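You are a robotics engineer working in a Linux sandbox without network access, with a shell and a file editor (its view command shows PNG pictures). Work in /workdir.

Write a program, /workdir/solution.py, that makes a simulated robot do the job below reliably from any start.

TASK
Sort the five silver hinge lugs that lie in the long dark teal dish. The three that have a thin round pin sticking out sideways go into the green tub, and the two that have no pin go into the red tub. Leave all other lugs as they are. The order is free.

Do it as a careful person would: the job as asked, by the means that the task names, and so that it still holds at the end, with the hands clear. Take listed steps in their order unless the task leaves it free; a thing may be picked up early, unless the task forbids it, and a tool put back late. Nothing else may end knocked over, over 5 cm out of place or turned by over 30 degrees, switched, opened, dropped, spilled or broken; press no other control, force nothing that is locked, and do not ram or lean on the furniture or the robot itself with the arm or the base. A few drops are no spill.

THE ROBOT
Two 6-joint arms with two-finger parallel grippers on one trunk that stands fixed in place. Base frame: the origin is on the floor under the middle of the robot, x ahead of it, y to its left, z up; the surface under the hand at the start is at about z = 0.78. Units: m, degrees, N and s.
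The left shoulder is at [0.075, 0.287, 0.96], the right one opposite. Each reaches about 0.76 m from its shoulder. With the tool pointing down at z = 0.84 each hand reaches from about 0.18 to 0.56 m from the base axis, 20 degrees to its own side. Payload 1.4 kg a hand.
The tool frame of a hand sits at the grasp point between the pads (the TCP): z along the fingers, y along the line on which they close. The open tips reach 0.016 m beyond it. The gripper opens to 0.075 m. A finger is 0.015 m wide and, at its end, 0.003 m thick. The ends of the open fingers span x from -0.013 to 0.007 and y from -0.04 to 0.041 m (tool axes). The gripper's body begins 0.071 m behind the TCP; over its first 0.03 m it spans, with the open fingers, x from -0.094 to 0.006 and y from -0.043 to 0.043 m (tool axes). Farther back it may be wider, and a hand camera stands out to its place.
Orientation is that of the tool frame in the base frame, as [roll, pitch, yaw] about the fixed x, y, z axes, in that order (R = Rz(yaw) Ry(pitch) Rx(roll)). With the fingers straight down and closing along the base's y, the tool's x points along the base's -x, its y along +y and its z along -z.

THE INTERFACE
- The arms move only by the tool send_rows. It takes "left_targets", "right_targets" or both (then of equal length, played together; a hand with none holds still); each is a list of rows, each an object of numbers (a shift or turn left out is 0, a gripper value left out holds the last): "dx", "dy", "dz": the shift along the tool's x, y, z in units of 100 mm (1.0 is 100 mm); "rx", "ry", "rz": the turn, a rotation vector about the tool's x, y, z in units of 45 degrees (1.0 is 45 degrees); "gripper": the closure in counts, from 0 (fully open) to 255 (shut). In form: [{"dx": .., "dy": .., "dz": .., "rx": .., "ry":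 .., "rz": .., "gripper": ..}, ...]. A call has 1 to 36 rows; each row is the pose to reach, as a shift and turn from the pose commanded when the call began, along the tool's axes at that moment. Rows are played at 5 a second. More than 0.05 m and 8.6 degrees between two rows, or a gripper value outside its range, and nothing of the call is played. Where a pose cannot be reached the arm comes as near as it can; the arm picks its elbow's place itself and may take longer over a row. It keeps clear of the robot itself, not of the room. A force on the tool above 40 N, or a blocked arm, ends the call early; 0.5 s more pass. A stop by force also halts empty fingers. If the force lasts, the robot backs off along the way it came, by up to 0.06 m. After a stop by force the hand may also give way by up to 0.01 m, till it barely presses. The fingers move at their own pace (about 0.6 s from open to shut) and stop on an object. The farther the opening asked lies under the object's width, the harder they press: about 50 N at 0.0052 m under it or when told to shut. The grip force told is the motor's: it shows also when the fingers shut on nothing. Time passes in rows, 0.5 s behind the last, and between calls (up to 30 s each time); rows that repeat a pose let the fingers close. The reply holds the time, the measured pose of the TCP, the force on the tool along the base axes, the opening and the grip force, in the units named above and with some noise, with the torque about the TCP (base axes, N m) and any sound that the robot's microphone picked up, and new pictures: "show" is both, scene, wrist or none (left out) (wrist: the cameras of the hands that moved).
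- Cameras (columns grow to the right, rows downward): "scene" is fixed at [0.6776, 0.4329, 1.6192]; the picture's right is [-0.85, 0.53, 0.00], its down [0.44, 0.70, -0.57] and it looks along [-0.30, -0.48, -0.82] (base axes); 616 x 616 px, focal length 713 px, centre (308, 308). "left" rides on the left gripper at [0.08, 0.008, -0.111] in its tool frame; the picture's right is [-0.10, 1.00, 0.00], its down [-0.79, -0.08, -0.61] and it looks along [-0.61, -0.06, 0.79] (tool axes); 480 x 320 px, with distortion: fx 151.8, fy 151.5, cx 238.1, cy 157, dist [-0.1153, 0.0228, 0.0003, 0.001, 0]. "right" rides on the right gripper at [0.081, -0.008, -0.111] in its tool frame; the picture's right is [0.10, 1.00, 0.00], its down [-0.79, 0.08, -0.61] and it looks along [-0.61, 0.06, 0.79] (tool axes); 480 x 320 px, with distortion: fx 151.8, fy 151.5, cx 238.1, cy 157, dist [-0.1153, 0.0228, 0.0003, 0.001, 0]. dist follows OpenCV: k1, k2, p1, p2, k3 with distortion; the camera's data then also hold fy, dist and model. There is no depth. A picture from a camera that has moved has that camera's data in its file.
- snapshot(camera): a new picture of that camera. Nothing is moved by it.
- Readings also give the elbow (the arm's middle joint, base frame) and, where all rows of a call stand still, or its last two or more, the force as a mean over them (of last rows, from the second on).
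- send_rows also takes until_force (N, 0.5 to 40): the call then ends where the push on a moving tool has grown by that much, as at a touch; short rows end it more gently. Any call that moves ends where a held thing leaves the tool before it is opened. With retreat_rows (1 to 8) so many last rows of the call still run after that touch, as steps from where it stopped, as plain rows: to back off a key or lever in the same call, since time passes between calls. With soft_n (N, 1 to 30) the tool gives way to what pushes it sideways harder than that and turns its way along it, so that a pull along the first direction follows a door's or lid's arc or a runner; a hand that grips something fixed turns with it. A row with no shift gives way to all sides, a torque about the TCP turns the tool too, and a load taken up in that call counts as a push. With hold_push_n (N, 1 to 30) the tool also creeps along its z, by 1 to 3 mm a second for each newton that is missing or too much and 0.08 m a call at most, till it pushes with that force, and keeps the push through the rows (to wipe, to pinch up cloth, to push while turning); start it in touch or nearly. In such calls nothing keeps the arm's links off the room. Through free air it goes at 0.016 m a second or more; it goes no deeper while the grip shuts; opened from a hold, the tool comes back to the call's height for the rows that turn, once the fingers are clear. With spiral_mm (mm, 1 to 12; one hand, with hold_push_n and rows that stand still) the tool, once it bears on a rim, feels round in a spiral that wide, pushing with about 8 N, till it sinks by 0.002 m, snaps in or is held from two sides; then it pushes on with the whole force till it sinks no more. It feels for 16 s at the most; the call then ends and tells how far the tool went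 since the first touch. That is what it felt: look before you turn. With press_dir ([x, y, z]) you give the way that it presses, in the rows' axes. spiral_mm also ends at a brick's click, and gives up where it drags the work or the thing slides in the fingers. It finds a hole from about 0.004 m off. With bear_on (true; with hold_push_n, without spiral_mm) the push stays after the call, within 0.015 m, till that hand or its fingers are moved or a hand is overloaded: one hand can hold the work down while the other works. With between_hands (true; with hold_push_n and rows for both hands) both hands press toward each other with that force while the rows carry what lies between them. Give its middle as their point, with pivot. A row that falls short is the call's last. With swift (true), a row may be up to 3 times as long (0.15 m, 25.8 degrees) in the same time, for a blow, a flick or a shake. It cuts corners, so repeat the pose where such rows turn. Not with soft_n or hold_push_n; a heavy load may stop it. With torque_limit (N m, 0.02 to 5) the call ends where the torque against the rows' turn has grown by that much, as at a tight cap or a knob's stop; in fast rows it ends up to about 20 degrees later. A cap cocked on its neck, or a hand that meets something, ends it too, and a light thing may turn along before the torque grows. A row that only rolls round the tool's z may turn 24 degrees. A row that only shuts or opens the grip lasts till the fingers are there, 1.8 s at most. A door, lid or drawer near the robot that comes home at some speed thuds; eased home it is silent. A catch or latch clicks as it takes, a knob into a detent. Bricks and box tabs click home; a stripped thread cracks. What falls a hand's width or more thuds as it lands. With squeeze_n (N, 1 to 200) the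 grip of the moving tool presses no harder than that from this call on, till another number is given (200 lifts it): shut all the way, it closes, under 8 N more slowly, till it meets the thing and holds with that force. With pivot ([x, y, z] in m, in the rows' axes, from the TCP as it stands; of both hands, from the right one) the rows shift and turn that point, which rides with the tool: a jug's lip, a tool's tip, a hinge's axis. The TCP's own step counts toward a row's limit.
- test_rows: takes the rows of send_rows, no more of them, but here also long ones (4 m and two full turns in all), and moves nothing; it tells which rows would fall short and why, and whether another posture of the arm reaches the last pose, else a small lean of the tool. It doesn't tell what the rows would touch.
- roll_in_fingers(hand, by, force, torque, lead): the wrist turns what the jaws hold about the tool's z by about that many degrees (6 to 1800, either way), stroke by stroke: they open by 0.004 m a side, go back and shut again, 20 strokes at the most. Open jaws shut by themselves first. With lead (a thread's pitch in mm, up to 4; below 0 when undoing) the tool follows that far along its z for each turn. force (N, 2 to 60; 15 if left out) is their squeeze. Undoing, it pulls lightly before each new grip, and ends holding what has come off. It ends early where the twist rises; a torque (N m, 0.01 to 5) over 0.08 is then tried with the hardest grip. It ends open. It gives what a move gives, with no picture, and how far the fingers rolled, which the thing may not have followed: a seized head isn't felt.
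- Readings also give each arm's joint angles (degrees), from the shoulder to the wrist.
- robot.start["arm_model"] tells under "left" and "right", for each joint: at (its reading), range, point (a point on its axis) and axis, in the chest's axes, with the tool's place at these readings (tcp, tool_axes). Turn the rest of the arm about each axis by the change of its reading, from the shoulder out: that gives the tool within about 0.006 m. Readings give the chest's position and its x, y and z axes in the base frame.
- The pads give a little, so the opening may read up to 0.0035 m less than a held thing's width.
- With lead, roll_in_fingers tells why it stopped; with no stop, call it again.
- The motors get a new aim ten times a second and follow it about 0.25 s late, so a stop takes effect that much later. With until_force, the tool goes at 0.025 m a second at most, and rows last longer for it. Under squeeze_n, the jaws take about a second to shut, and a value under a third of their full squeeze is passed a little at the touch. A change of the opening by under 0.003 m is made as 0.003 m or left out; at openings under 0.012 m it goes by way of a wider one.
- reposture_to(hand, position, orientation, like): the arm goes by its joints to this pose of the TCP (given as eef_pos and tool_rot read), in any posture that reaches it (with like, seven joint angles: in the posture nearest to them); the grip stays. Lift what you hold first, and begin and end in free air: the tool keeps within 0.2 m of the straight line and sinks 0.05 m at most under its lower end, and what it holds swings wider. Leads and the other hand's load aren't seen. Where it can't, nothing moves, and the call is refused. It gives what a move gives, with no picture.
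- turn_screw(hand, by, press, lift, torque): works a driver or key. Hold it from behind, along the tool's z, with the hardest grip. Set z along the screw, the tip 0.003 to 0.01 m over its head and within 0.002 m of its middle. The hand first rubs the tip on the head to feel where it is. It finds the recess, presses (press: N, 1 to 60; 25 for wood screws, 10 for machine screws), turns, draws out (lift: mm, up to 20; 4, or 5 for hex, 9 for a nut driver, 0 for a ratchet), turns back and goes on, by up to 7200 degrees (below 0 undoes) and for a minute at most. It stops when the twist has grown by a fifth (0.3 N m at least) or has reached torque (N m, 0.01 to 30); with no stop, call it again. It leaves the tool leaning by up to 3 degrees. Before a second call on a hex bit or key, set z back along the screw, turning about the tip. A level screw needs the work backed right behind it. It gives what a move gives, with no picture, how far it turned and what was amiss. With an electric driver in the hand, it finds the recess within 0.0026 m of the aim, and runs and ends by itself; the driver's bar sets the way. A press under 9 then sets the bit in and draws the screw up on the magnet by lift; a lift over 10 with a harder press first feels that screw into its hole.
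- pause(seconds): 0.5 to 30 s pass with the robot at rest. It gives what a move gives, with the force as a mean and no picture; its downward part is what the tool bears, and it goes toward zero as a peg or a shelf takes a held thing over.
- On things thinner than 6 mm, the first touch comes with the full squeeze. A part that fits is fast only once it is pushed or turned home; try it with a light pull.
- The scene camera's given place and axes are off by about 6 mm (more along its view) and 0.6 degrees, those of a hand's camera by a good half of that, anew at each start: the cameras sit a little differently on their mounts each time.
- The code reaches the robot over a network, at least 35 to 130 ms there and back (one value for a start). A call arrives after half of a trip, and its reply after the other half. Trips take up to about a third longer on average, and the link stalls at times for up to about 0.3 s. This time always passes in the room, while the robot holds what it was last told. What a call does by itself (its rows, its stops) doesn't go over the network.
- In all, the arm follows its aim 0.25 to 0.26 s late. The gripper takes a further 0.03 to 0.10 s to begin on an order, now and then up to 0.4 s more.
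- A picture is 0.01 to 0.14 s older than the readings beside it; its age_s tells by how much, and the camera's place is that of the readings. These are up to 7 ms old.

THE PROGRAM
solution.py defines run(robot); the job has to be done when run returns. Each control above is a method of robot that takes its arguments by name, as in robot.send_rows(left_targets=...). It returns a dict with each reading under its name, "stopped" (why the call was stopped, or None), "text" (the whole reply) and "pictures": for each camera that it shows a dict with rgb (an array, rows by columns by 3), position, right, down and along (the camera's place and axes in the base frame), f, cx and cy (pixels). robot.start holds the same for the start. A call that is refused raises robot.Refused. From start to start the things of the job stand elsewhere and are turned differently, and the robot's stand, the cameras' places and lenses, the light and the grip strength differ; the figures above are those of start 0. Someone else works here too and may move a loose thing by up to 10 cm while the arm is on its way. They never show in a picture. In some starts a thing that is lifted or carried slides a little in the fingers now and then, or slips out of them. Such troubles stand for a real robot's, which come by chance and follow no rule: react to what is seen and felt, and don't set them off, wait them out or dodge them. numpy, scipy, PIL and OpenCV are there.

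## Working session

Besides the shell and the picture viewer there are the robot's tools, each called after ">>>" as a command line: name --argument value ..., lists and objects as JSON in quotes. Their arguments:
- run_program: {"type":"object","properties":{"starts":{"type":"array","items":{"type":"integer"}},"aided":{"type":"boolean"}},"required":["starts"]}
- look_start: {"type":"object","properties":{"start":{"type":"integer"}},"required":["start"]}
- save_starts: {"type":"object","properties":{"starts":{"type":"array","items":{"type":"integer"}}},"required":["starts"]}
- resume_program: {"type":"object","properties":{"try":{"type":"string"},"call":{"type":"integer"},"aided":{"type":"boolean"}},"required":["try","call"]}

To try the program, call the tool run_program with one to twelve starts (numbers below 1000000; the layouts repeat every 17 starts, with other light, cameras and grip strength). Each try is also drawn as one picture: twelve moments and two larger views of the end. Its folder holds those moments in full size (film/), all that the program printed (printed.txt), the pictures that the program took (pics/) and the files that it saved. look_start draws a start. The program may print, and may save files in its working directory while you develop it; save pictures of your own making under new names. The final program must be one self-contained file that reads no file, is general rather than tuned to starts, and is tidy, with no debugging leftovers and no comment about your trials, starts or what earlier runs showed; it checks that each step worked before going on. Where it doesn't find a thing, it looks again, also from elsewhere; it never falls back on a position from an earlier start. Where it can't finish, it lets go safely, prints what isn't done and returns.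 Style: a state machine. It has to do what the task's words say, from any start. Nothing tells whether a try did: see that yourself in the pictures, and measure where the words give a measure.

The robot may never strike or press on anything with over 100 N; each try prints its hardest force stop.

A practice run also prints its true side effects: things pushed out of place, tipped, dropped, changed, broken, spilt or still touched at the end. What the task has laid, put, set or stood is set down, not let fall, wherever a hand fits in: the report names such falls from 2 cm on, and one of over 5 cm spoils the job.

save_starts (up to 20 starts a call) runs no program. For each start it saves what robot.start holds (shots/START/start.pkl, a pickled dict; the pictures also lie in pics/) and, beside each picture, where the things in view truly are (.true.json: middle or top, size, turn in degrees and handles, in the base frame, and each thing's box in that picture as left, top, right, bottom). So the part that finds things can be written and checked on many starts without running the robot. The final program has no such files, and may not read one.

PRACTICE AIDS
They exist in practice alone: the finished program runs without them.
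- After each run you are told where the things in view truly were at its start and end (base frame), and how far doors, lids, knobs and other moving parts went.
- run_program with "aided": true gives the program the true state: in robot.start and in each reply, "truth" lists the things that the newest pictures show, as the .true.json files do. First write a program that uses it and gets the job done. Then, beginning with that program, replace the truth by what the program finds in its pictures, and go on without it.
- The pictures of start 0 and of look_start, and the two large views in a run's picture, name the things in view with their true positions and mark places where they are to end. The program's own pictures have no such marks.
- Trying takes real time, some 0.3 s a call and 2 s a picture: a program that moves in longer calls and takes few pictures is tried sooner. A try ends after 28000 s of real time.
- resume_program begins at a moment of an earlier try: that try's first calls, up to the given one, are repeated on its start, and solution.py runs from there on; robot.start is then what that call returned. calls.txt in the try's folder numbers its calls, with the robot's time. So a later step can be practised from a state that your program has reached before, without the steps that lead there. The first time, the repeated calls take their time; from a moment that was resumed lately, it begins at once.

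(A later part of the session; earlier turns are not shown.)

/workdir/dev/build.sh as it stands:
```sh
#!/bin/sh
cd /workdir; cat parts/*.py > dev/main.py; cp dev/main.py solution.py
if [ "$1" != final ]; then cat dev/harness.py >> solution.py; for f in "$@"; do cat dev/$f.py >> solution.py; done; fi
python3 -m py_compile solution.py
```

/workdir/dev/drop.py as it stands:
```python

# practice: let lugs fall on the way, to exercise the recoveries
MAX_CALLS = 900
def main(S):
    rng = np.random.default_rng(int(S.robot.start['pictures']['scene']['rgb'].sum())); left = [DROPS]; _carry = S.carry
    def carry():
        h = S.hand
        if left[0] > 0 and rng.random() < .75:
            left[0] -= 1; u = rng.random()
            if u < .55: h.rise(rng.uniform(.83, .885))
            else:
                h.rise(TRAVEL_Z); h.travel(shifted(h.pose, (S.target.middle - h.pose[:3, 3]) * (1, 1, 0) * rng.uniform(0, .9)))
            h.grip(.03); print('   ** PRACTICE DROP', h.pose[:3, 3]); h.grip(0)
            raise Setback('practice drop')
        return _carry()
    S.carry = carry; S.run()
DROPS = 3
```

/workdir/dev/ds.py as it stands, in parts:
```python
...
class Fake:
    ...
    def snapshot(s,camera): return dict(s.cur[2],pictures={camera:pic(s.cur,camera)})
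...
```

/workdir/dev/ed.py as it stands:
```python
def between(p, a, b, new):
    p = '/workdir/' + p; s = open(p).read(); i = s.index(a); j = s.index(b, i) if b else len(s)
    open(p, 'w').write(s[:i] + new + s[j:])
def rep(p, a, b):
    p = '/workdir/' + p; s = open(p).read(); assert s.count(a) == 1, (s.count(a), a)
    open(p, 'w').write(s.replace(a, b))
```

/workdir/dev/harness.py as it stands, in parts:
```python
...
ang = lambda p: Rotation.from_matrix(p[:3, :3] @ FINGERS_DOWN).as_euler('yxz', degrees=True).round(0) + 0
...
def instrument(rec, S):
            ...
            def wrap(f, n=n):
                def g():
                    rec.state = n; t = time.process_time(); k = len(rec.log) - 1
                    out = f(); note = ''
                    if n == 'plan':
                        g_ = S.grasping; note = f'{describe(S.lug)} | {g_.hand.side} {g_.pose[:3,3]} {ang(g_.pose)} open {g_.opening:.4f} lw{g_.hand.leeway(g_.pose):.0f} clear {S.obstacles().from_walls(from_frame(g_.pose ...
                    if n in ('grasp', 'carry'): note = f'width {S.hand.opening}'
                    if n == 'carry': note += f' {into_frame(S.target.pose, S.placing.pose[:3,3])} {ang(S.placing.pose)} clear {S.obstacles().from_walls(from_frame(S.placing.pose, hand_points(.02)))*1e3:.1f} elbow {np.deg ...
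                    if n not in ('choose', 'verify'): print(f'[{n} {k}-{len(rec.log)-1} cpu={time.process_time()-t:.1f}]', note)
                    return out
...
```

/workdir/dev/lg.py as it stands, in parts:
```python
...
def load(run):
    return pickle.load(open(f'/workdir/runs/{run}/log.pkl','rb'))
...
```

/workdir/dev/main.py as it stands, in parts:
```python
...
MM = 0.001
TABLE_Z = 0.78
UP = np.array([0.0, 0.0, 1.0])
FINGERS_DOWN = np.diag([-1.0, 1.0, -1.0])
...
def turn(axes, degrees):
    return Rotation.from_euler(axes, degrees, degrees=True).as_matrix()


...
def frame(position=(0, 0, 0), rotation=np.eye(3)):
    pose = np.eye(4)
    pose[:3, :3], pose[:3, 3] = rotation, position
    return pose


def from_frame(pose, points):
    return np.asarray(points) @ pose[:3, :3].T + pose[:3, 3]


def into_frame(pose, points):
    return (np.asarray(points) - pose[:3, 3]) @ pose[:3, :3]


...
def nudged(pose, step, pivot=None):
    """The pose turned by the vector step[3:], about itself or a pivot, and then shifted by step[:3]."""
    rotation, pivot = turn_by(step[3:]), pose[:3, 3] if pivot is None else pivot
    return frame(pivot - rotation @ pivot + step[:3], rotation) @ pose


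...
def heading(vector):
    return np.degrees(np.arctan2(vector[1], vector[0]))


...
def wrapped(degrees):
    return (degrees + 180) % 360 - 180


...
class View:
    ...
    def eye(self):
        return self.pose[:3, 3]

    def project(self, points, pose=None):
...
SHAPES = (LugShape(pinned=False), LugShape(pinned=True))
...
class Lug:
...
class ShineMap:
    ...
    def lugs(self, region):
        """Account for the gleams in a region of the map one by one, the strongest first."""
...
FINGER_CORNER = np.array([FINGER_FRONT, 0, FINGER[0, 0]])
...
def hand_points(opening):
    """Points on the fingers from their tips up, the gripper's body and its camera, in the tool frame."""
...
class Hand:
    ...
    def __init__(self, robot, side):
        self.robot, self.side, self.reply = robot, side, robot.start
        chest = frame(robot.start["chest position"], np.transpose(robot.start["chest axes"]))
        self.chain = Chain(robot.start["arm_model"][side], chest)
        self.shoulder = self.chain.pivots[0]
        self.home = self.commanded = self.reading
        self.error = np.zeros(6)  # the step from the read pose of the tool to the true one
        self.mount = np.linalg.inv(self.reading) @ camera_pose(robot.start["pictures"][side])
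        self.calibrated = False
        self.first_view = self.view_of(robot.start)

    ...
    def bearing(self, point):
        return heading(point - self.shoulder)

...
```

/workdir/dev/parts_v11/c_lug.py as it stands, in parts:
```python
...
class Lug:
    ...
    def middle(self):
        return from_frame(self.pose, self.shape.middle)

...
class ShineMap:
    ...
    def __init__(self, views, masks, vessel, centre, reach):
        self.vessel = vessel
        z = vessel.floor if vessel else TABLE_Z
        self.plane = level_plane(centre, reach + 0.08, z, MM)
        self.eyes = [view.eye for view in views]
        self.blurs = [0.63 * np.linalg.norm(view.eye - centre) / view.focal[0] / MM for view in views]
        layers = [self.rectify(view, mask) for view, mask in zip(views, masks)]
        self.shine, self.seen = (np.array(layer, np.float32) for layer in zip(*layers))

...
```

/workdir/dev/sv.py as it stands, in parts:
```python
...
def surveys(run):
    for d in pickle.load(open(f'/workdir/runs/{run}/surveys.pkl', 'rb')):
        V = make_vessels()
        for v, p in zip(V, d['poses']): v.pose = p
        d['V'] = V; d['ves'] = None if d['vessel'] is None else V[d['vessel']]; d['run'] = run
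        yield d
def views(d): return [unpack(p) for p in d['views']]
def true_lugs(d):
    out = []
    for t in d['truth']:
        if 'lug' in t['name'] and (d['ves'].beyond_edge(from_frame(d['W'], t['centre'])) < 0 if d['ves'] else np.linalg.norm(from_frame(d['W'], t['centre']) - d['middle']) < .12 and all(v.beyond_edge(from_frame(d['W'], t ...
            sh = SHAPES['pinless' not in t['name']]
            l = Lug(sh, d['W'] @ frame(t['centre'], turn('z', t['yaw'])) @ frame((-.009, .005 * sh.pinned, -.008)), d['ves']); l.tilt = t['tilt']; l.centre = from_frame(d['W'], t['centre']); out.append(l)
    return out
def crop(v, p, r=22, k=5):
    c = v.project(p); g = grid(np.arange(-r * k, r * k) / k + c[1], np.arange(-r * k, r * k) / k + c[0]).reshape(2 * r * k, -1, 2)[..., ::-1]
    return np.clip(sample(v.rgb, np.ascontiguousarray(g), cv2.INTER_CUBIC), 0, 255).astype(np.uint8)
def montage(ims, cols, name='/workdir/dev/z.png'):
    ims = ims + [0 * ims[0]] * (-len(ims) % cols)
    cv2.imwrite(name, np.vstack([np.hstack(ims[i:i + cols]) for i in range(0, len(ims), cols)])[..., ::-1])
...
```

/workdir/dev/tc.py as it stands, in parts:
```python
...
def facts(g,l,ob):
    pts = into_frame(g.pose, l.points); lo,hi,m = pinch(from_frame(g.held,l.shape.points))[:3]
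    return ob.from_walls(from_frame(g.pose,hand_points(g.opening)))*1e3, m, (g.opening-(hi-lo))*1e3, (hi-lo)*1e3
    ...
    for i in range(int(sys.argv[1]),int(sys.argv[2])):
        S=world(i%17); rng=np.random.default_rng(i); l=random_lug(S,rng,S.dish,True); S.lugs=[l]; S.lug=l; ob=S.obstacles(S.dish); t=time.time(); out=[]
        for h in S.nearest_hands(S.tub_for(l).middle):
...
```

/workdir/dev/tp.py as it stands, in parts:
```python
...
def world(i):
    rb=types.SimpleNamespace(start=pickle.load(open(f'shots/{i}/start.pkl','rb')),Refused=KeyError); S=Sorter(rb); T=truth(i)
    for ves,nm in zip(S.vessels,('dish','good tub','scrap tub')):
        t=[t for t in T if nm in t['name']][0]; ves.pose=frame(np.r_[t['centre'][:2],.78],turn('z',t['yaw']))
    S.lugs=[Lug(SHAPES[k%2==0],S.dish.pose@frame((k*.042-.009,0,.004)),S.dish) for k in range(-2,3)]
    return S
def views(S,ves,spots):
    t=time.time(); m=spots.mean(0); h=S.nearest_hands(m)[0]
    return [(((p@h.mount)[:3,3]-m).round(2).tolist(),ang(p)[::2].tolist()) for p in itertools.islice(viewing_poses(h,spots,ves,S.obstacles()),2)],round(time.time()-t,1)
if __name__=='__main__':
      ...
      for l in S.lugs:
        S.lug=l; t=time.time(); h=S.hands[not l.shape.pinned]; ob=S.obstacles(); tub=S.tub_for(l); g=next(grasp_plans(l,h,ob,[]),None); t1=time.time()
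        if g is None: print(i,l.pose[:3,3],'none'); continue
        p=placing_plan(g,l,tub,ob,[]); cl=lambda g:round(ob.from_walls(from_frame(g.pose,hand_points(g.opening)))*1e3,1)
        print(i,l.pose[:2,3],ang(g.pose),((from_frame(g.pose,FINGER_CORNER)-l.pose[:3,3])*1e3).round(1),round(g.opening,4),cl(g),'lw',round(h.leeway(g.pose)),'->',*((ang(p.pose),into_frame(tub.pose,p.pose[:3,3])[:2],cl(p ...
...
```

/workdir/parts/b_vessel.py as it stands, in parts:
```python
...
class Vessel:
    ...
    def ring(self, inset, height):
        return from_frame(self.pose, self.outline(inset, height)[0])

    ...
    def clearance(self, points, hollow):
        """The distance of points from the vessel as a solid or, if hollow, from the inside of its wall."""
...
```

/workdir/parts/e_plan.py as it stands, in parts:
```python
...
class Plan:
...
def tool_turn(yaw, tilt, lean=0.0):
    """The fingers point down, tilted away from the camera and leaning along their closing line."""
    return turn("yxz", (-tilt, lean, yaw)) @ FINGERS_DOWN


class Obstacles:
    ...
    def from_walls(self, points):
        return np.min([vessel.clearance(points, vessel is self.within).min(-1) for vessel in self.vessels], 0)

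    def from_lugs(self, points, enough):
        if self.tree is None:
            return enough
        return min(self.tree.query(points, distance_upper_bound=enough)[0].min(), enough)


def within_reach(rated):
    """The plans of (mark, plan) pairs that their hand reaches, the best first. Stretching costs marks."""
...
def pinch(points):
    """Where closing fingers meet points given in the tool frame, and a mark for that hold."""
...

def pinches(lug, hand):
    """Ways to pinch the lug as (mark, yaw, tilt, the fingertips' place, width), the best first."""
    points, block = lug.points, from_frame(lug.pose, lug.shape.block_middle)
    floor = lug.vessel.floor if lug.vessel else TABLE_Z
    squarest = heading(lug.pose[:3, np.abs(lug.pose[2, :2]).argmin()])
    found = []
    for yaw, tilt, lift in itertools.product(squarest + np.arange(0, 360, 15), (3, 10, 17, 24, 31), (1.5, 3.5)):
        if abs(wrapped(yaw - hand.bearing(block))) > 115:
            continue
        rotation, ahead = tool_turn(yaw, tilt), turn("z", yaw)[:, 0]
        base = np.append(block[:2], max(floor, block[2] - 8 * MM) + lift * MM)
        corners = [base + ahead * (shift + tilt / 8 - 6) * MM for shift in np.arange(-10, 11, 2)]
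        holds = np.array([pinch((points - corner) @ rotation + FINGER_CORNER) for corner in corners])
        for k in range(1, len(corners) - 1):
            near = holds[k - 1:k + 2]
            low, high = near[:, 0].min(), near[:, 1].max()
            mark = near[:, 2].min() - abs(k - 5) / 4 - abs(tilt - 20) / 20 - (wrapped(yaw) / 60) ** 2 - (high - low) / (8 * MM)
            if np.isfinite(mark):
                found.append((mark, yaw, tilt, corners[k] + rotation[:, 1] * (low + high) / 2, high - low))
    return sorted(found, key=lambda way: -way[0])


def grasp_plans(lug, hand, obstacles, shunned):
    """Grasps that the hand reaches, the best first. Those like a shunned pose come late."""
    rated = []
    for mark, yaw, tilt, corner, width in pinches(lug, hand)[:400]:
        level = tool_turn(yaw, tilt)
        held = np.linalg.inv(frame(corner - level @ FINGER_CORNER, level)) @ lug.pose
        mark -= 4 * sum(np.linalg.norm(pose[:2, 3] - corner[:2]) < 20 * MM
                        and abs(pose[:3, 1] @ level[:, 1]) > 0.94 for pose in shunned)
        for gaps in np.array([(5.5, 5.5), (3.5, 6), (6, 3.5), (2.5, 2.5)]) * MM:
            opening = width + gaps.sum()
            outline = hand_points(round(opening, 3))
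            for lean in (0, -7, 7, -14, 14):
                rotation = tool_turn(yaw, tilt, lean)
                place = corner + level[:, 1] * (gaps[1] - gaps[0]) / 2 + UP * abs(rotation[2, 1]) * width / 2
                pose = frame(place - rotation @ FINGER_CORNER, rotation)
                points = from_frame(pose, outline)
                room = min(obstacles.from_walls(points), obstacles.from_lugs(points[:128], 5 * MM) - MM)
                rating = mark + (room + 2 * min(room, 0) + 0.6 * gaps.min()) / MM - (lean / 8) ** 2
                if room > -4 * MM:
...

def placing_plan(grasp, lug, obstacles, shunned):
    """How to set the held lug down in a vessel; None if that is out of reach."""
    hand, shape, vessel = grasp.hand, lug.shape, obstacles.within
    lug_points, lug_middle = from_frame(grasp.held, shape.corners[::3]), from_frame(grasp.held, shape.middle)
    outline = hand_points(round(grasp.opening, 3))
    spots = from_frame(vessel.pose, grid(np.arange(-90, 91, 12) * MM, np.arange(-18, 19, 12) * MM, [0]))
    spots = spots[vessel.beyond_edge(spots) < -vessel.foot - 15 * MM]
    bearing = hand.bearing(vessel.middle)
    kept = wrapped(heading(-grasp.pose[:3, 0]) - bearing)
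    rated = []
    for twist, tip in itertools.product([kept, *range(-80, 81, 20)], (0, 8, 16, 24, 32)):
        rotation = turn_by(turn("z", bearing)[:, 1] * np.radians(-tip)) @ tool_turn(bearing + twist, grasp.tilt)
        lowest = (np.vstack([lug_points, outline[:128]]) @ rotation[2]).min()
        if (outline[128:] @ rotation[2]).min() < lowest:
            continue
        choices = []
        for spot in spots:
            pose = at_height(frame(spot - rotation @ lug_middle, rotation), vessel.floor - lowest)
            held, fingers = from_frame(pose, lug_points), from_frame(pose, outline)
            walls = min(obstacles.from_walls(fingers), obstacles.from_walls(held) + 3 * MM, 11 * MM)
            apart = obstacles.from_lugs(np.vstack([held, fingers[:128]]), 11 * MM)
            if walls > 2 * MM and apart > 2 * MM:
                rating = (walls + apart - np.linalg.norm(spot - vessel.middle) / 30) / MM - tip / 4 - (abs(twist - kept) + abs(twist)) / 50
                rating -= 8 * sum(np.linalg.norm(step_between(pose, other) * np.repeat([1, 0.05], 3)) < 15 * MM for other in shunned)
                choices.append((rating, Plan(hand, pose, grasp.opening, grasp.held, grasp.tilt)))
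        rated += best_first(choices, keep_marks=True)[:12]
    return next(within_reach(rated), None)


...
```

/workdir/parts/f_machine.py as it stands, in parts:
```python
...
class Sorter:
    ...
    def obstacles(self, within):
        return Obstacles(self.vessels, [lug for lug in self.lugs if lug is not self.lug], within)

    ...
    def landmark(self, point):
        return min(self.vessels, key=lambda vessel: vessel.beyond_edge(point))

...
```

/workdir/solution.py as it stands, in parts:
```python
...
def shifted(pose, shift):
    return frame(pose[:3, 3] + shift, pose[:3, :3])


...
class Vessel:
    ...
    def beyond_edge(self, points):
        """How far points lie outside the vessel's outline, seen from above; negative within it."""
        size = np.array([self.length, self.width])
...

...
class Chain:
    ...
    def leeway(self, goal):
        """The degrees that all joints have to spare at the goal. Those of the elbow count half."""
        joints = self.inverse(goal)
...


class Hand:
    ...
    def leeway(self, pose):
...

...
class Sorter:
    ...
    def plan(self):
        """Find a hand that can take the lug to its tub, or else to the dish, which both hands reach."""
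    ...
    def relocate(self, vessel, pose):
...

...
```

```bash
cd /workdir && cat > /tmp/e2.py <<'EOF'
import sys; sys.path.insert(0,'dev')
from ed import *
between('parts/e_plan.py','def pinches(','def placing_plan','''def pinches(lug, hand):
    """Ways to pinch the lug as (mark, yaw, tilt, the fingertips' place, width), the best first."""
    points, block = lug.points, from_frame(lug.pose, lug.shape.block_middle)
    bottom = max(lug.vessel.floor if lug.vessel else TABLE_Z, points[:, 2].min(), block[2] - 8 * MM)
    squarest = heading(lug.pose[:3, np.abs(lug.pose[2, :2]).argmin()])
    shifts = np.arange(-20, 11, 2)
    found = []
    for yaw, tilt, lift in itertools.product(squarest + np.arange(0, 360, 15), (3, 10, 17, 24, 31), (1.5, 3.5)):
        if abs(wrapped(yaw - hand.bearing(block))) > 115:
            continue
        rotation, ahead = tool_turn(yaw, tilt), turn("z", yaw)[:, 0]
        corners = np.append(block[:2], bottom + lift * MM) + np.outer(shifts + tilt / 8 - 6, ahead) * MM
        holds = np.array([pinch((points - corner) @ rotation + FINGER_CORNER) for corner in corners])
        awkward = abs(tilt - 20) / 20 + (wrapped(yaw) / 60) ** 2
        for k in range(1, len(corners) - 1):
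            near = holds[k - 1:k + 2]
            low, high = near[:, 0].min(), near[:, 1].max()
            mark = near[:, 2].min() - awkward - abs(shifts[k]) / 8 - (high - low) / (8 * MM)
            if np.isfinite(mark):
                found.append((mark, yaw, tilt, corners[k] + rotation[:, 1] * (low + high) / 2, high - low))
    return sorted(found, key=lambda way: -way[0])


def risk(*gaps):
    """The marks that it costs to pass things this closely."""
    return sum(12 * np.exp(-gap / (2.5 * MM)) for gap in gaps)


def grasp_plans(lug, hand, obstacles, shunned):
    """Grasps that the hand reaches, the best first. Those like a shunned pose come late."""
    rated = []
    for mark, yaw, tilt, corner, width in pinches(lug, hand)[:600]:
        level = tool_turn(yaw, tilt)
        held = np.linalg.inv(frame(corner - level @ FINGER_CORNER, level)) @ lug.pose
        mark -= 4 * sum(np.linalg.norm(pose[:2, 3] - corner[:2]) < 20 * MM
                        and abs(pose[:3, 1] @ level[:, 1]) > 0.94 for pose in shunned)
        # Leaning fingers keep off a wall, but they tip the lug as they shut, and may squeeze it out.
        for lean in (0, -5, 5, -10, 10):
            rotation = tool_turn(yaw, tilt, lean)
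            for gaps in np.array([(5.5, 5.5), (3.5, 6.5), (6.5, 3.5), (2.5, 2.5)]) * MM:
                opening = width + gaps.sum()
                place = corner + level[:, 1] * (gaps[1] - gaps[0]) / 2 + UP * abs(rotation[2, 1]) * width / 2
                pose = frame(place - rotation @ FINGER_CORNER, rotation)
                points = from_frame(pose, hand_points(round(opening, 3)))
                room = min(obstacles.from_walls(points), obstacles.from_lugs(points[:128], 8 * MM) - MM)
                if room > -1.5 * MM:
                    rating = mark - risk(room, *gaps) - (lean / 6) ** 2
                    rated.append((rating, Plan(hand, pose, opening, held, tilt)))
    return within_reach(rated)


''')
rep('dev/harness.py','S.obstacles().from_walls(from_frame(g_','S.obstacles(S.lug.vessel).from_walls(from_frame(g_')
rep('dev/harness.py','S.obstacles().from_walls(from_frame(S.placing','S.obstacles(S.target).from_walls(from_frame(S.placing')
rep('dev/tp.py','ves,S.obstacles()','ves,S.obstacles(ves)')
rep('dev/tp.py','ob=S.obstacles()','ob=S.obstacles(S.dish)')
rep('dev/tp.py','placing_plan(g,l,tub,ob,[]); cl=lambda g:round(ob.','placing_plan(g,l,S.obstacles(tub),[]); cl=lambda g:round(S.obstacles(S.landmark(g.pose[:3,3])).')
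EOF
python3 /tmp/e2.py; grep -n "obstacles\|clearance" dev/drop.py dev/fake.py
cat > dev/tc2.py <<'EOF'
import sys; sys.path.insert(0,'dev')
from tc import *
def show(S,l,tag):
    S.lug=l; ob=S.obstacles(S.dish); out=[]; t=time.time()
    for h in S.hands[:1+(tag=='corner')]:
        g=next(grasp_plans(l,h,ob,[]),None)
        out.append('none' if g is None else ('%-17s room%5.1f m%4.1f g%3.0f w%3.0f'%(ang(g.pose).astype(int),*facts(g,l,ob))+str((into_frame(l.pose,from_frame(g.pose,FINGER_CORNER))*1e3).round(1))))
    print(tag,*out,round(time.time()-t,1))
rng=np.random.default_rng(0)
if sys.argv[1]=='n':
  for i in range(17):
    S=world(i); l=S.lugs[0]; l.pose=nudged(l.pose,rng.normal(size=6)*[.0007,.0006,.0007,.03,.03,.02]); show(S,l,'end')
  for l in S.lugs[1:]: show(S,l,'other')
else:
  for p,R in [((-103,17.5,4),turn('z',4)),((-98,11.4,9.5),turn('z',30)@turn('x',-90)),((-87,13,9.5),turn('z',31)@turn('x',-90)),((-101,0,4),np.eye(3)),((-99,-8,4),turn('z',30)),((100,8,4),turn('z',200)),((0,18,4),turn('z',0)),((0,-18,4),turn('z',180)),((0,19,4),turn('z',-90)),((0,-19,4),turn('z',90))]:
    S=world(35); l=Lug(SHAPES[1],S.dish.pose@frame(np.array(p)*MM,R),S.dish); S.lugs=[l]; print(p,round(S.dish.clearance(l.points,True).min()*1e3,1),end=' '); show(S,l,'corner')
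EOF
dev/build.sh final; export OMP_NUM_THREADS=1 OPENBLAS_NUM_THREADS=1; (python3 dev/tc2.py n > /tmp/a & python3 dev/tc2.py c > /tmp/b; wait); cat /tmp/a /tmp/b
```

```text
dev/fake.py:13:                if np.linalg.norm(d) < .1 and d[0] > -.075 and S.dish.beyond_edge(S.lug.points + d).min() > .008 and S.obstacles().from_walls(np.vstack([from_frame(q, hand_points(.02)), S.lug.points + d])) > .006 and S.landmark(q[:3, 3]).beyond_edge(q[:3, 3]) > 0 and h.leeway(q) > 6: break
end [-24   5   0]     room  4.1 m 8.0 g 10 w 10[ 1.5 -1.   3.8] 2.8
end [-24   5   0]     room  3.0 m 7.9 g 10 w 10[ 1.4 -3.   4.4] 2.8
end [-17   5   0]     room  3.5 m 7.9 g 10 w 10[ 1.4 -3.9  4.8] 2.8
end [-24   5   0]     room  3.5 m 7.8 g 10 w 10[ 1.6 -1.   4.1] 2.7
end [-24   5   0]     room  3.4 m 7.9 g 10 w 10[ 1.4 -3.   4.5] 2.7
end [-17   5   0]     room  4.0 m 7.9 g 10 w 10[ 1.6 -3.9  4.1] 2.7
end [-17   5   2]     room  3.9 m 7.8 g 10 w 10[ 1.7 -4.   3.6] 2.7
end [-24   5   2]     room  3.5 m 8.0 g 10 w 10[ 1.5 -2.9  3.6] 2.7
end [-17   5   1]     room  2.0 m 7.9 g 10 w 10[ 1.4 -9.9  3.7] 2.7
end [-17   5  -1]     room  3.6 m 7.9 g 10 w 10[ 1.6 -3.9  3.8] 2.8
end [-24   5   0]     room  4.7 m 7.9 g 10 w 10[ 1.4 -1.   3.8] 2.8
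end [-17   5   1]     room  1.1 m 7.9 g 10 w 10[  1.2 -11.9   3.5] 2.9
end [-17   5   1]     room  3.1 m 7.8 g 10 w 10[ 1.4 -9.9  3.8] 2.7
end [-17   5  -1]     room  2.4 m 7.9 g 10 w 10[ 1.4 -3.9  3.8] 2.8
end [-17   5   2]     room  3.6 m 7.9 g 10 w 10[ 1.6 -3.9  3.7] 2.7
end [-17   5   1]     room  2.8 m 7.9 g 10 w 10[ 1.4 -3.9  4.2] 2.8
end [-24   5   1]     room  3.8 m 7.8 g 10 w 10[ 1.4 -1.   4.8] 2.7
other [-17   0   0]     room  6.5 m 8.0 g 11 w 10[-0.  -3.9  3.5] 3.0
other [-17   0   0]     room  6.5 m 8.0 g 11 w 10[ 0.  -3.9  3.5] 3.3
other [-17   0   0]     room  6.5 m 8.0 g 11 w 10[-0.  -3.9  3.5] 3.2
other [-17   0   0]     room  6.1 m 8.0 g 11 w 10[-0.  -3.9  3.5] 2.9
(-103, 17.5, 4) -8.5 corner [-31  10   4]     room -1.0 m 3.1 g  5 w  4[  0.  -20.1   1.8] [-31  10   4]     room -1.0 m 3.1 g  5 w  4[  0.  -20.1   1.8] 4.8
(-98, 11.4, 9.5) -6.5 corner none none 4.9
(-87, 13, 9.5) -2.0 corner [-31  10 -29]     room -0.9 m 1.8 g 11 w 14[-7.9  0.7 -1.1] [-31  10 -29]     room -0.9 m 1.8 g 11 w 14[-7.9  0.7 -1.1] 4.7
(-101, 0, 4) 0.8 corner [-10  -5 -90]     room -0.0 m 7.4 g 20 w 11[ 3.3 -3.5  2.4] [-31   0  90]     room  5.9 m 4.8 g 11 w 11[12.1 -0.   3.5] 4.7
(-99, -8, 4) 0.6 corner [-10   5 -45]     room  3.2 m 3.8 g 11 w 12[ 3.7 -1.1  4. ] [-10   5 -45]     room  3.2 m 3.8 g 11 w 12[ 3.7 -1.1  4. ] 4.7
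(100, 8, 4) 0.3 corner [-31   0 -70]     room  4.3 m 4.8 g 11 w 11[12.1 -0.   3.5] [-31  -5 -55]     room  2.6 m 3.3 g 11 w 12[10.2  1.   4.1] 4.8
(0, 18, 4) 1.0 corner [-31   0   0]     room  5.9 m 8.0 g 11 w 10[-0.  -8.1  3.5] [-31   0   0]     room  5.9 m 8.0 g 11 w 10[-0.  -8.1  3.5] 5.0
(0, -18, 4) 1.0 corner [-17   0   0]     room  7.0 m 8.0 g 11 w 10[ 0.  -0.1  3.5] [-17   0   0]     room  7.0 m 8.0 g 11 w 10[ 0.  -0.1  3.5] 4.9
(0, 19, 4) 0.5 corner [-31   0   0]     room  6.3 m 4.8 g 11 w 11[12.1  0.   3.5] [-31   0   0]     room  6.3 m 4.8 g 11 w 11[12.1  0.   3.5] 4.8
(0, -19, 4) 0.5 corner [-17   0   0]     room  3.6 m 7.0 g 11 w 21[-1.9 -5.   1.5] [-17   0   0]     room  3.6 m 7.0 g 11 w 21[-1.9 -5.   1.5] 4.8
```

```bash
cd /workdir && cat dev/zm.py dev/sv.py; export OMP_NUM_THREADS=1; python3 dev/lg.py t 011_start35 256 272 | cut -c1-170
```

```text
from sv import *
import lg
L = lg.load(sys.argv[1]); ims = []
for c in map(int, sys.argv[2:]):
    while not L[c][2]['pictures']: c += 1
    im = lg.pic(L[c])['rgb']; ims.append(label(cv2.resize(im[70:210, 135:345], None, fx=2.2, fy=2.2, interpolation=cv2.INTER_CUBIC), f'{c} {L[c][3]}'))
    print(c, [(t['name'][:3], t['centre'], t['yaw'], t['tilt']) for t in L[c][2].get('truth', []) if 'lug' in t['name'] and t['centre'][1] < .33 and (t['yaw'] != -90 or t['tilt'])])
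montage(ims, 3)
import sys, pickle, glob; sys.path.insert(0, '/workdir/dev')
from main import *
np.set_printoptions(suppress=True, precision=3, linewidth=200)
def unpack(p):
    v = View.__new__(View); v.rgb = cv2.imdecode(p['rgb'], 1).astype(np.float32); v.pose = p['pose']; v.focal = p['focal']; v.centre = p['centre']; v.distortion = p['distortion']
    v.clear = np.unpackbits(p['clear']).reshape(v.rgb.shape[:2]) > 0
    return v
def surveys(run):
    for d in pickle.load(open(f'/workdir/runs/{run}/surveys.pkl', 'rb')):
        V = make_vessels()
        for v, p in zip(V, d['poses']): v.pose = p
        d['V'] = V; d['ves'] = None if d['vessel'] is None else V[d['vessel']]; d['run'] = run
        yield d
def views(d): return [unpack(p) for p in d['views']]
def true_lugs(d):
    out = []
    for t in d['truth']:
        if 'lug' in t['name'] and (d['ves'].beyond_edge(from_frame(d['W'], t['centre'])) < 0 if d['ves'] else np.linalg.norm(from_frame(d['W'], t['centre']) - d['middle']) < .12 and all(v.beyond_edge(from_frame(d['W'], t['centre'])) > 0 for v in d['V'])):
            sh = SHAPES['pinless' not in t['name']]
            l = Lug(sh, d['W'] @ frame(t['centre'], turn('z', t['yaw'])) @ frame((-.009, .005 * sh.pinned, -.008)), d['ves']); l.tilt = t['tilt']; l.centre = from_frame(d['W'], t['centre']); out.append(l)
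    return out
def crop(v, p, r=22, k=5):
    c = v.project(p); g = grid(np.arange(-r * k, r * k) / k + c[1], np.arange(-r * k, r * k) / k + c[0]).reshape(2 * r * k, -1, 2)[..., ::-1]
    return np.clip(sample(v.rgb, np.ascontiguousarray(g), cv2.INTER_CUBIC), 0, 255).astype(np.uint8)
def montage(ims, cols, name='/workdir/dev/z.png'):
    ims = ims + [0 * ims[0]] * (-len(ims) % cols)
    cv2.imwrite(name, np.vstack([np.hstack(ims[i:i + cols]) for i in range(0, len(ims), cols)])[..., ::-1])
def label(im, s):
    im = np.ascontiguousarray(im); cv2.putText(im, s, (2, 11), 0, .38, (255, 255, 0), 1); return im
if __name__ == '__main__':
    ims = []
    for d in surveys(sys.argv[1]):
        if d['call'] in map(int, sys.argv[2:]):
            for v in views(d):
                for l in true_lugs(d):
                    if l.shape.pinned: ims.append(label(crop(v, l.middle, 22, 4), f"{d['call']} {(into_frame(l.pose, v.eye)*1e3).round().astype(int)}"))
    montage(ims, 7)
256 survey snap l   None None F None w None None None
257 inspect send l 6 [ 94.2618 -55.3037  43.6562] [0.4345, 0.07, 0.9043] [-179.9, 4.3, -177.8] F [-4.2, 2.4, -1.1] w 0.0751 0.0 [29.4, 45.7, 0.0, 57.5, 73.2, 92.2, 31.5]
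258 inspect snap l   None None F None w None None None
259 inspect send l 4 [ 28.2702  37.2162 -44.5634] [0.4007, 0.099, 0.9407] [-178.6, 10.7, -178.8] F [3.4, -3.2, 1.6] w 0.0751 0.0 [29.1, 26.9, 0.0, 79.3, 63.8, 94.2, 29.8]
260 inspect snap l   None None F None w None None None
261 inspect send l 6 [-35.0526   5.8555  35.6288] [0.4415, 0.1084, 0.9176] [179.3, 12.2, 149.3] F [-3.7, 1.6, 0.0] w 0.0751 0.0 [27.0, 33.9, 0.0, 73.8, 60.0, 90.0, -3.6]
262 inspect snap l   None None F None w None None None
263 approach send l 4 [ 39.6485 -27.0795  22.5115] [0.4019, 0.1028, 0.8816] [-179.6, 25.0, 155.7] F [3.2, -3.2, -0.3] w 0.0751 0.0 [30.3, 17.4, 0.0, 108.1, 29.6, 92.1, 5.
264 approach snap l   None None F None w None None None
265 approach send l 1 [0. 0. 0.] [0.402, 0.103, 0.8817] [-179.8, 25.0, 155.8] F [3.2, -1.2, -0.8] w 0.0237 0.1 [30.3, 17.4, 0.0, 108.1, 29.6, 92.4, 5.6]
266 grasp send l 1 [ 0.9448 -3.2235  6.2191] [0.401, 0.0992, 0.8802] [-179.5, 23.3, 156.8] F [-4.4, 3.6, -0.9] w 0.0237 0.0 [30.8, 19.1, 0.0, 105.9, 31.9, 92.5, 7.0]
267 grasp send l 4 [16.425   0.7088 44.9074] [0.4009, 0.1004, 0.8455] [179.8, 18.7, 157.0] F [-8.7, 4.7, 7.6] w 0.0237 0.0 [30.6, 25.5, 0.0, 104.4, 31.5, 92.6, 7.2]
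268 grasp snap l   None None F None w None None None
269 grasp send l 2 [0.9352 1.0492 8.1312] [0.4018, 0.1002, 0.8446] [179.7, 17.7, 157.0] F [-4.4, 1.3, 12.7] w 0.0237 0.0 [30.6, 26.6, 0.0, 102.9, 33.1, 92.6, 7.2]
270 grasp send l 2 [1.4307 0.8298 7.9656] [0.4027, 0.1001, 0.8439] [179.7, 17.7, 156.9] F [-6.8, 2.9, 15.1] w 0.0237 0.1 [30.6, 26.7, 0.0, 102.8, 33.0, 92.6, 7.2]
271 grasp snap l   None None F None w None None None
```

```bash
cd /workdir && cat > /tmp/v.py <<'EOF'
import sys; sys.path.insert(0,'/workdir/dev')
from sv import *
ims=[]
for d in surveys('011_start35'):
    if d['call'] in (262,304):
        l=true_lugs(d)[0]; p=np.linalg.inv(d['ves'].pose)@l.pose; print(p[:3,3]*1e3,heading(p[:3,0]),[ (t['name'],t['centre'],t['size'],t['yaw']) for t in d['truth'] if 'dish' in t['name'] or 'lug' in t['name'] and t['centre'][0]<.45 and t['centre'][1]<.3])
        for v in views(d):
            r,k=38,6; im=crop(v,l.middle,r,k); c=v.project(l.middle); im=np.ascontiguousarray((255*(im/255)**.6).astype(np.uint8))
            for ins,h in ((.018,.004),(.0058,.045)):
                for q in (v.project(d['ves'].ring(ins,h))-c+r)*k: cv2.circle(im,tuple(int(x) for x in q),1,(255,0,0),-1)
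            ims.append(im)
montage(ims,3)
EOF
python3 /tmp/v.py
```

```text
[-104.327   17.36     4.   ] 3.999999999999988 [('hinge lug', [0.403, 0.095, 0.792], [0.028, 0.021, 0.016], -86.0), ('dark teal weighing dish', [0.39, 0.0, 0.802], [0.25, 0.085, 0.045], -90.0)]
[-103.632   16.554    4.   ] 4.9999999999999964 [('hinge lug', [0.404, 0.094, 0.792], [0.028, 0.021, 0.016], -86.0), ('dark teal weighing dish', [0.39, 0.0, 0.802], [0.25, 0.085, 0.045], -91.0)]
```

View /workdir/dev/z.png

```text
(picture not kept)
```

```bash
cd /workdir && sed -n 254,259p runs/011_start35/calls.txt | cut -c1-150; cat > dev/resume.py <<'EOF'

_run = run
def run(robot):
    class R:
        Refused = robot.Refused
        def __getattr__(s, n): return getattr(robot, n)
    r = R(); st = dict(robot.start); pics = {}
    for c in ('left', 'right', 'scene'):
        q = robot.snapshot(camera=c); pics.update(q['pictures']); st['truth'] = q.get('truth')
    tr = st['truth']; st.update(robot.pause(seconds=.5)); st['pictures'] = pics; st['truth'] = tr
    if 'arm_model' not in st: st['arm_model'] = ARM_MODEL
    r.start = st
    _run(r)
def main(S):
    for h, y in zip(S.hands, (.09, -.09)): h.home = frame((.257, y, 1.026), FINGERS_DOWN)
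    S.to_survey = [S.green, S.red, S.dish]
    S.run()
EOF
python3 - <<'EOF'
import pickle
s=pickle.load(open('/workdir/shots/35/start.pkl','rb')); open('/workdir/dev/resume.py','a').write('ARM_MODEL = '+repr(s['arm_model'])+'\n')
EOF
sed -i 's/S.obstacles().from_walls/S.obstacles(None).from_walls/' dev/fake.py; dev/build.sh resume
```

```text
254 419.7 s snapshot
255 421.6 s send_rows
256 421.6 s snapshot
257 433.3 s send_rows
258 433.4 s snapshot
259 434.9 s send_rows
```

>>> resume_program --try "011_start35" --call 256 --aided true

```text
start 35: the program ran to its end; ended at 924 s after 226 calls; force stops 0; side effects: none; picture: runs/012_start35/film.png
truly, at the start (base frame, m): hinge lug middle [0.385, 0.084, 0.792], turned -90.0 degrees; good tub middle [0.538, 0.099, 0.807], turned -173.0 degrees; hinge lug middle [0.385, 0.0, 0.792], turned -90.0 degrees; hinge lug middle [0.385, -0.084, 0.792], turned -90.0 degrees; pinless hinge lug middle [0.39, 0.042, 0.792], turned -90.0 degrees; scrap tub middle [0.563, -0.151, 0.807], turned -96.0 degrees; pinless hinge lug middle [0.39, -0.042, 0.792], turned -90.0 degrees; hinge lug middle [0.44, 0.487, 0.808], turned 80.0 degrees; hinge lug middle [0.438, 0.461, 0.808], turned 158.0 degrees; mirrored hinge lug middle [0.398, 0.534, 0.788], turned -172.0 degrees; hinge lug middle [0.444, 0.464, 0.802], turned 34.0 degrees; hinge lug middle [0.43, 0.477, 0.781], turned 114.0 degrees; hinge lug middle [0.462, 0.463, 0.814], turned 107.0 degrees; hinge lug middle [0.439, 0.518, 0.8], turned 131.0 degrees; dark teal weighing dish middle [0.39, 0.0, 0.802], turned -90.0 degrees; hinge lug middle [0.462, 0.495, 0.803], turned 97.0 degrees
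truly, at the end (base frame, m): hinge lug middle [0.577, 0.065, 0.792], turned -80.0 degrees; good tub middle [0.533, 0.043, 0.807], turned -172.0 degrees; hinge lug middle [0.512, 0.043, 0.792], turned -92.0 degrees; hinge lug middle [0.549, 0.037, 0.792], turned -92.0 degrees; pinless hinge lug middle [0.557, -0.159, 0.792], turned -91.0 degrees; scrap tub middle [0.563, -0.151, 0.807], turned -96.0 degrees; pinless hinge lug middle [0.548, -0.123, 0.792], turned -94.0 degrees; hinge lug middle [0.438, 0.461, 0.808], turned 158.0 degrees; hinge lug middle [0.444, 0.464, 0.802], turned 34.0 degrees; hinge lug middle [0.462, 0.463, 0.814], turned 107.0 degrees; hinge lug middle [0.44, 0.487, 0.808], turned 80.0 degrees; hinge lug middle [0.447, 0.453, 0.781], turned -154.0 degrees; hinge lug middle [0.482, 0.437, 0.806], turned -125.0 degrees; hinge lug middle [0.482, 0.435, 0.796], turned 138.0 degrees; hinge lug middle [0.469, 0.451, 0.793], turned -81.0 degrees; hinge lug middle [0.462, 0.495, 0.803], turned 97.0 degrees
truly, parts that move: count key slides from 0 (shut) to 5 (open) mm: -0 at the start, -0 to -0 on the way, -0 at the end; reset key slides from 0 (shut) to 5 (open) mm: -0 at the start, -0 to -0 on the way, -0 at the end
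                                                                                                                                                                                                                                                                                                                                                                                                                                                                                                                                                                                                                                                                                                                                                                                                                                                                                                                                                                                                                                                                                                                                                                                                                                                                                                                                                                                                                                                                                                                                                                                                                                                                                                                                                                                                                                                                                                                                                                                                                                                                                                                                                                                                                                                                                                                                                                                                                                                                  
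END setbacks 3 [(True, 'green tub'), (True, 'green tub'), (False, 'red tub'), (False, 'red tub'), (True, 'green tub')] 738s real
```

```bash
cd /workdir && grep -vE '^   align|^\[(find_vessels|survey|recover|approach)|seen (red|green)' runs/012_start35/printed.txt | cut -c1-200 | head -50
```

```text
   calibrated True [ 0.0842  0.0079 -0.1113]
   calibrated True [ 0.0802 -0.0071 -0.1101]
   seen teal dish P+12 [-103.7   17.6    4.4] 6 g123 m0.90
   seen teal dish P+9 [-103.9   17.2    4.4] 6 g169 m0.93
[inspect 20-25 cpu=1.9] 
[plan 25-25 cpu=3.2] P+15 [-103.9   17.2    4.4] 6 g123 m0.90 | left [0.3731 0.0916 0.805 ] [-24.  10.   6.] open 0.0090 lw33 clear -0.9 -> green tub
   miss [-0.1  0.6 -0. ] calls 5
GRASP: the fingers shut on nothing
   seen teal dish P+13 [-102.6   18.1    4.4] 6 g121 m0.89
   seen teal dish n-2 [-89.2  14.7  18.1] 163 up[-0.4 -0.2 -0.9] g75 m0.81
   ** MISREAD n-2 [-89.2  14.7  18.1] 163 up[-0.4 -0.2 -0.9] g75 m0.81 hinge lug 0
[inspect 64-71 cpu=4.4] 
[plan 71-71 cpu=3.0] P+8 [-89.2  14.7  18.1] 163 up[-0.4 -0.2 -0.9] g123 m0.90 | left [0.3779 0.075  0.8042] [-24.   0.  53.] open 0.0325 lw23 clear 2.3 -> green tub
   miss [-0.6  1.5 -8.2] calls 6
   ** TRUE MOVE 84 grasp dark teal weighing dish [-1.  3.  0.] -2.0
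GRASP: the fingers did not get down beside the lug
   ** TRUE MOVE 89 find_vessels dark teal weighing dish [-1.  2.  0.] 1.0
   seen teal dish P+13 [-102.5   16.8    4.8] 11 g110 m0.85
   seen teal dish P+5 [-103.2   17.7    4.4] 8 g133 m0.91
[inspect 110-117 cpu=2.5] 
[plan 117-117 cpu=3.6] P+14 [-103.2   17.7    4.4] 8 g123 m0.90 | left [0.3743 0.0943 0.805 ] [-24.  10.   6.] open 0.0140 lw33 clear -0.4 -> green tub
   miss [0.6 0.3 1. ] calls 6
GRASP: the fingers shut on nothing
   seen teal dish P+11 [-99.2  20.2   4.5] 6 g86 m0.82
   seen teal dish P+9 [-99.4  16.8   5.8] 16 up[ 0.  -0.4  0.9] g101 m0.85
   ** MISREAD P+9 [-99.4  16.8   5.8] 16 up[ 0.  -0.4  0.9] g101 m0.85 hinge lug 0
[inspect 157-164 cpu=4.1] 
[plan 164-164 cpu=2.8] P+18 [-99.4  16.8   5.8] 16 up[ 0.  -0.4  0.9] g123 m0.90 | left [0.377  0.087  0.8052] [-24.   5.  29.] open 0.0158 lw35 clear 4.0 -> green tub
   miss [ 1.2 -1.2  2.6] calls 9
[grasp 167-181 cpu=0.2] width 0.0022
   ** TRUE MOVE 185 carry dark teal weighing dish [10.  2.  0.] -4.0
[carry 181-185 cpu=0.6] width 0.0022 [0.023  0.0245 0.0252] [-24.   0.  10.] clear 2.4 elbow 60
   miss [ 0.4 -0.3  1.8] calls 4
[set_down 185-196 cpu=0.1] 
   seen teal dish 
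[finish 221-222 cpu=0.0] 
Done: 3 of 3 lugs seen in the green tub.
Done: 2 of 2 lugs seen in the red tub.
                                                                                                                                                                                                        
END setbacks 3 [(True, 'green tub'), (True, 'green tub'), (False, 'red tub'), (False, 'red tub'), (True, 'green tub')] 738s real
```

```bash
cd /workdir && cat > dev/tm.py <<'EOF'
import sys; sys.path.insert(0,'dev')
from tp import *
for n in range(int(sys.argv[1]),int(sys.argv[2])):
    rng=np.random.default_rng(n); S=world(n%17); v=S.vessels[n%3]
    while True:
        d=turn('z',rng.uniform(0,360) if v is S.dish else rng.uniform(-110,110))[:,0]*.1
        if all(o.beyond_edge(v.ring(0,0)+d).min()>.003 for o in S.vessels if o is not v): break
    S.relocate(v,shifted(v.pose,d)); out=[]
    nv=len(views(S,v,v.ring(v.foot+.005,.01)[::6])[0])
    for l in {0:[S.lugs[0],S.lugs[1],S.lugs[4]],1:[S.lugs[2]],2:[S.lugs[1]]}[n%3]:
        S.lug=l
        try:
            S.plan(); g=S.grasping; p=placing_plan(g,l,S.obstacles(S.target),[])
            out.append(f'{g.hand.side[0]}{ang(g.pose).astype(int)}lw{g.hand.leeway(g.pose):.0f}>{ang(p.pose).astype(int)}lw{g.hand.leeway(p.pose):.0f}'.replace('  ',' '))
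        except Setback as e: out.append('NONE')
    print(n,v.name[:5],v.middle[:2].round(2),nv,*out,flush=True)
EOF
sed -i 's/if room > -1.5 \* MM:/if room > -3 * MM:/' parts/e_plan.py; sed -i 's/reach + 0.08, z, MM/reach + 0.1, z, MM/' parts/c_lug.py
dev/build.sh final; export OMP_NUM_THREADS=1 OPENBLAS_NUM_THREADS=1; (python3 dev/tm.py 0 26 > /tmp/a & python3 dev/tm.py 26 51 > /tmp/b; wait); cat /tmp/a /tmp/b | sort -k2,2 -k3,3; awk 'length>110' solution.py | wc -l;  awk 'length>120' solution.py | wc -l; python3 -m pyflakes solution.py; python3 -m flake8 --version; python3 -m pycodestyle --version
```

```text
10 green [0.49 0.32] 2 l[-17  0  0]lw31>[-17  0  0]lw37
34 green [0.53 0.07] 2 l[-17  0  0]lw32>[-17  0  0]lw17
4 green [0.54 0.3 ] 2 l[-17  0  0]lw36>[-17  0  0]lw27
46 green [0.54 0.22] 2 l[-17  0  0]lw36>[-17  0  0]lw23
31 green [0.55 0.22] 2 l[-17  0  0]lw32>[-17  0  0]lw22
28 green [0.56 0.18] 2 l[-17  0  0]lw32>[-17  0  0]lw18
40 green [0.57 0.2 ] 2 l[-17  0  0]lw36>[-17  0  0]lw18
25 green [0.58 0.05] 2 l[-17  0  0]lw32>[-25 -3 -6]lw16
7 green [0.59 0.23] 2 l[-17  0  0]lw31>[-17  0  0]lw16
13 green [0.6  0.15] 2 l[-17  0  0]lw17>[-25 -3  5]lw16
37 green [0.61 0.21] 2 l[-17  0  0]lw32>[-25  0 -9]lw17
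1 green [0.64 0.1 ] 2 l[-17  0  0]lw32>[-21 24 -98]lw17
49 green [0.64 0.12] 2 l[-17  0  0]lw32>[-21 24 -96]lw9
16 green [0.65 0.15] 2 l[-17  0  0]lw32>[-21 -24 65]lw9
43 green [0.68 0.22] 2 l[-17  0  0]lw31>[-23 31 -86]lw14
22 green [0.69 0.2 ] 2 l[-17  0  0]lw31>[-21 24 -89]lw9
19 green [0.7 0.1] 2 l[-17  0  0]lw25>[-23 31 -96]lw7
11 red t [ 0.57 -0.22] 2 r[-17  0  0]lw23>[-17  0  0]lw19
14 red t [ 0.58 -0.04] 2 r[-17  0  0]lw23>[-24  4  0]lw17
17 red t [ 0.61 -0.04] 2 r[-17  0  0]lw23>[-21 24 -53]lw14
2 red t [ 0.67 -0.14] 2 NONE
20 red t [ 0.63 -0.24] 2 r[-17  0  0]lw23>[-25  0  6]lw13
23 red t [ 0.59 -0.07] 2 r[-17  0  0]lw29>[-25  3  4]lw16
26 red t [ 0.7  -0.04] 2 NONE
29 red t [ 0.53 -0.2 ] 2 r[-24  0  0]lw18>[-24  0  0]lw31
32 red t [ 0.58 -0.23] 2 r[-17  0  0]lw23>[-17  0  0]lw17
35 red t [ 0.64 -0.21] 2 r[-17  0  0]lw23>[-25  0  9]lw9
38 red t [ 0.67 -0.04] 2 NONE
41 red t [0.56 0.04] 2 l[-17  0  0]lw27>[-24 -4  0]lw15
44 red t [ 0.52 -0.2 ] 2 r[-17  0  0]lw21>[-17  0  0]lw29
47 red t [ 0.64 -0.12] 2 r[-17  0  0]lw23>[-25  0 17]lw7
5 red t [ 0.65 -0.01] 2 l[-17  0  0]lw34>[ -23  31 -106]lw8
50 red t [ 0.56 -0.07] 2 r[-17  0  0]lw23>[-17  0  0]lw14
8 red t [ 0.63 -0.22] 2 r[-17  0  0]lw23>[-25  0  8]lw14
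0 teal  [ 0.32 -0.08] 2 l[-24  5  0]lw33>[-24  0 -2]lw22 r[-17  0  0]lw33>[-17  0 -3]lw16 l[-24  0  0]lw15>[-24  0  0]lw23
15 teal  [ 0.35 -0.09] 2 l[-24  5  0]lw35>[-24  0 -2]lw28 r[-17  0  0]lw34>[-17  0  0]lw18 NONE
21 teal  [ 0.41 -0.05] 2 l[-24  5  0]lw35>[-24  0 -2]lw28 r[-17  0  0]lw28>[-24  4  0]lw14 NONE
27 teal  [ 0.31 -0.04] 2 l[-24  5  0]lw28>[-24  0 -2]lw35 r[-17  0  0]lw35>[-17  0  0]lw25 l[-17  0  0]lw21>[-17  0  0]lw32
42 teal  [ 0.4 -0.1] 2 l[-24  5  0]lw29>[-24  0 -2]lw26 r[-17  0  0]lw34>[-17  0  0]lw21 r[-17  0  0]lw29>[-23 31 -36]lw8
45 teal  [ 0.3  -0.04] 2 l[-24  5  0]lw28>[-24  0 -2]lw21 r[-17  0  0]lw34>[-17  0 20]lw16 l[-17  0  0]lw22>[-17  0  0]lw18
6 teal  [ 0.24 -0.02] 2 l[-24  5  0]lw22>[-24  0 -2]lw32 r[-17  0  0]lw33>[-17  0  0]lw27 l[-17  0  0]lw30>[-17  0  0]lw27
24 teal  [0.29 0.14] 2 l[-17  5  0]lw15>[-17  0 -2]lw31 r[-24  5  0]lw15>[-24  0 -2]lw22 l[-17  0  0]lw26>[-17  0  0]lw31
33 teal  [0.3  0.03] 2 l[-24  5  0]lw19>[-24  0 -2]lw20 r[-17  0  0]lw28>[-17  0  0]lw27 l[-17  0  0]lw35>[-17  0 -19]lw16
18 teal  [0.31 0.06] 2 l[-24  5  0]lw18>[-24  0 -2]lw21 r[-17  0  0]lw22>[-17  0  0]lw16 l[-17  0  0]lw36>[-17  0  0]lw18
48 teal  [0.31 0.06] 2 l[-24  5  0]lw18>[-24  0 -2]lw21 r[-17  0  0]lw21>[-17  0  0]lw19 l[-17  0  0]lw36>[-17  0  0]lw18
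39 teal  [0.34 0.05] 2 l[-24  5  0]lw22>[-24  0 -2]lw16 r[-17  0  0]lw21>[-25  0 20]lw17 l[-17  0  0]lw33>[-17  0  0]lw18
36 teal  [0.36 0.06] 2 l[-24  5  0]lw23>[-24  0 -2]lw17 r[-17  0  0]lw16>[-21 24 -55]lw10 l[-17  0  0]lw32>[-25 -3  3]lw18
12 teal  [0.39 0.15] 2 l[-24  5  0]lw22>[-24  0 -2]lw24 l[-17  0  0]lw26>[ -21  24 -119]lw7 l[-17  0  0]lw35>[-17  0  0]lw17
3 teal  [0.4 0.1] 2 l[-24  5  0]lw25>[-24  0 -2]lw27 NONE l[-17  0  0]lw33>[-17  0  0]lw21
9 teal  [0.42 0.15] 2 l[-24  5  0]lw25>[-24  0 -2]lw16 l[-17  0  0]lw30>[ -21  24 -111]lw7 l[-17  0  0]lw35>[-25  0 -14]lw18
30 teal  [0.45 0.05] 2 l[-24  5  0]lw35>[-24  0 -25]lw11 NONE l[-17  0  0]lw18>[-25  0 -25]lw13
24
5
python3.13: No module named pyflakes
python3.13: No module named flake8
python3.13: No module named pycodestyle
```

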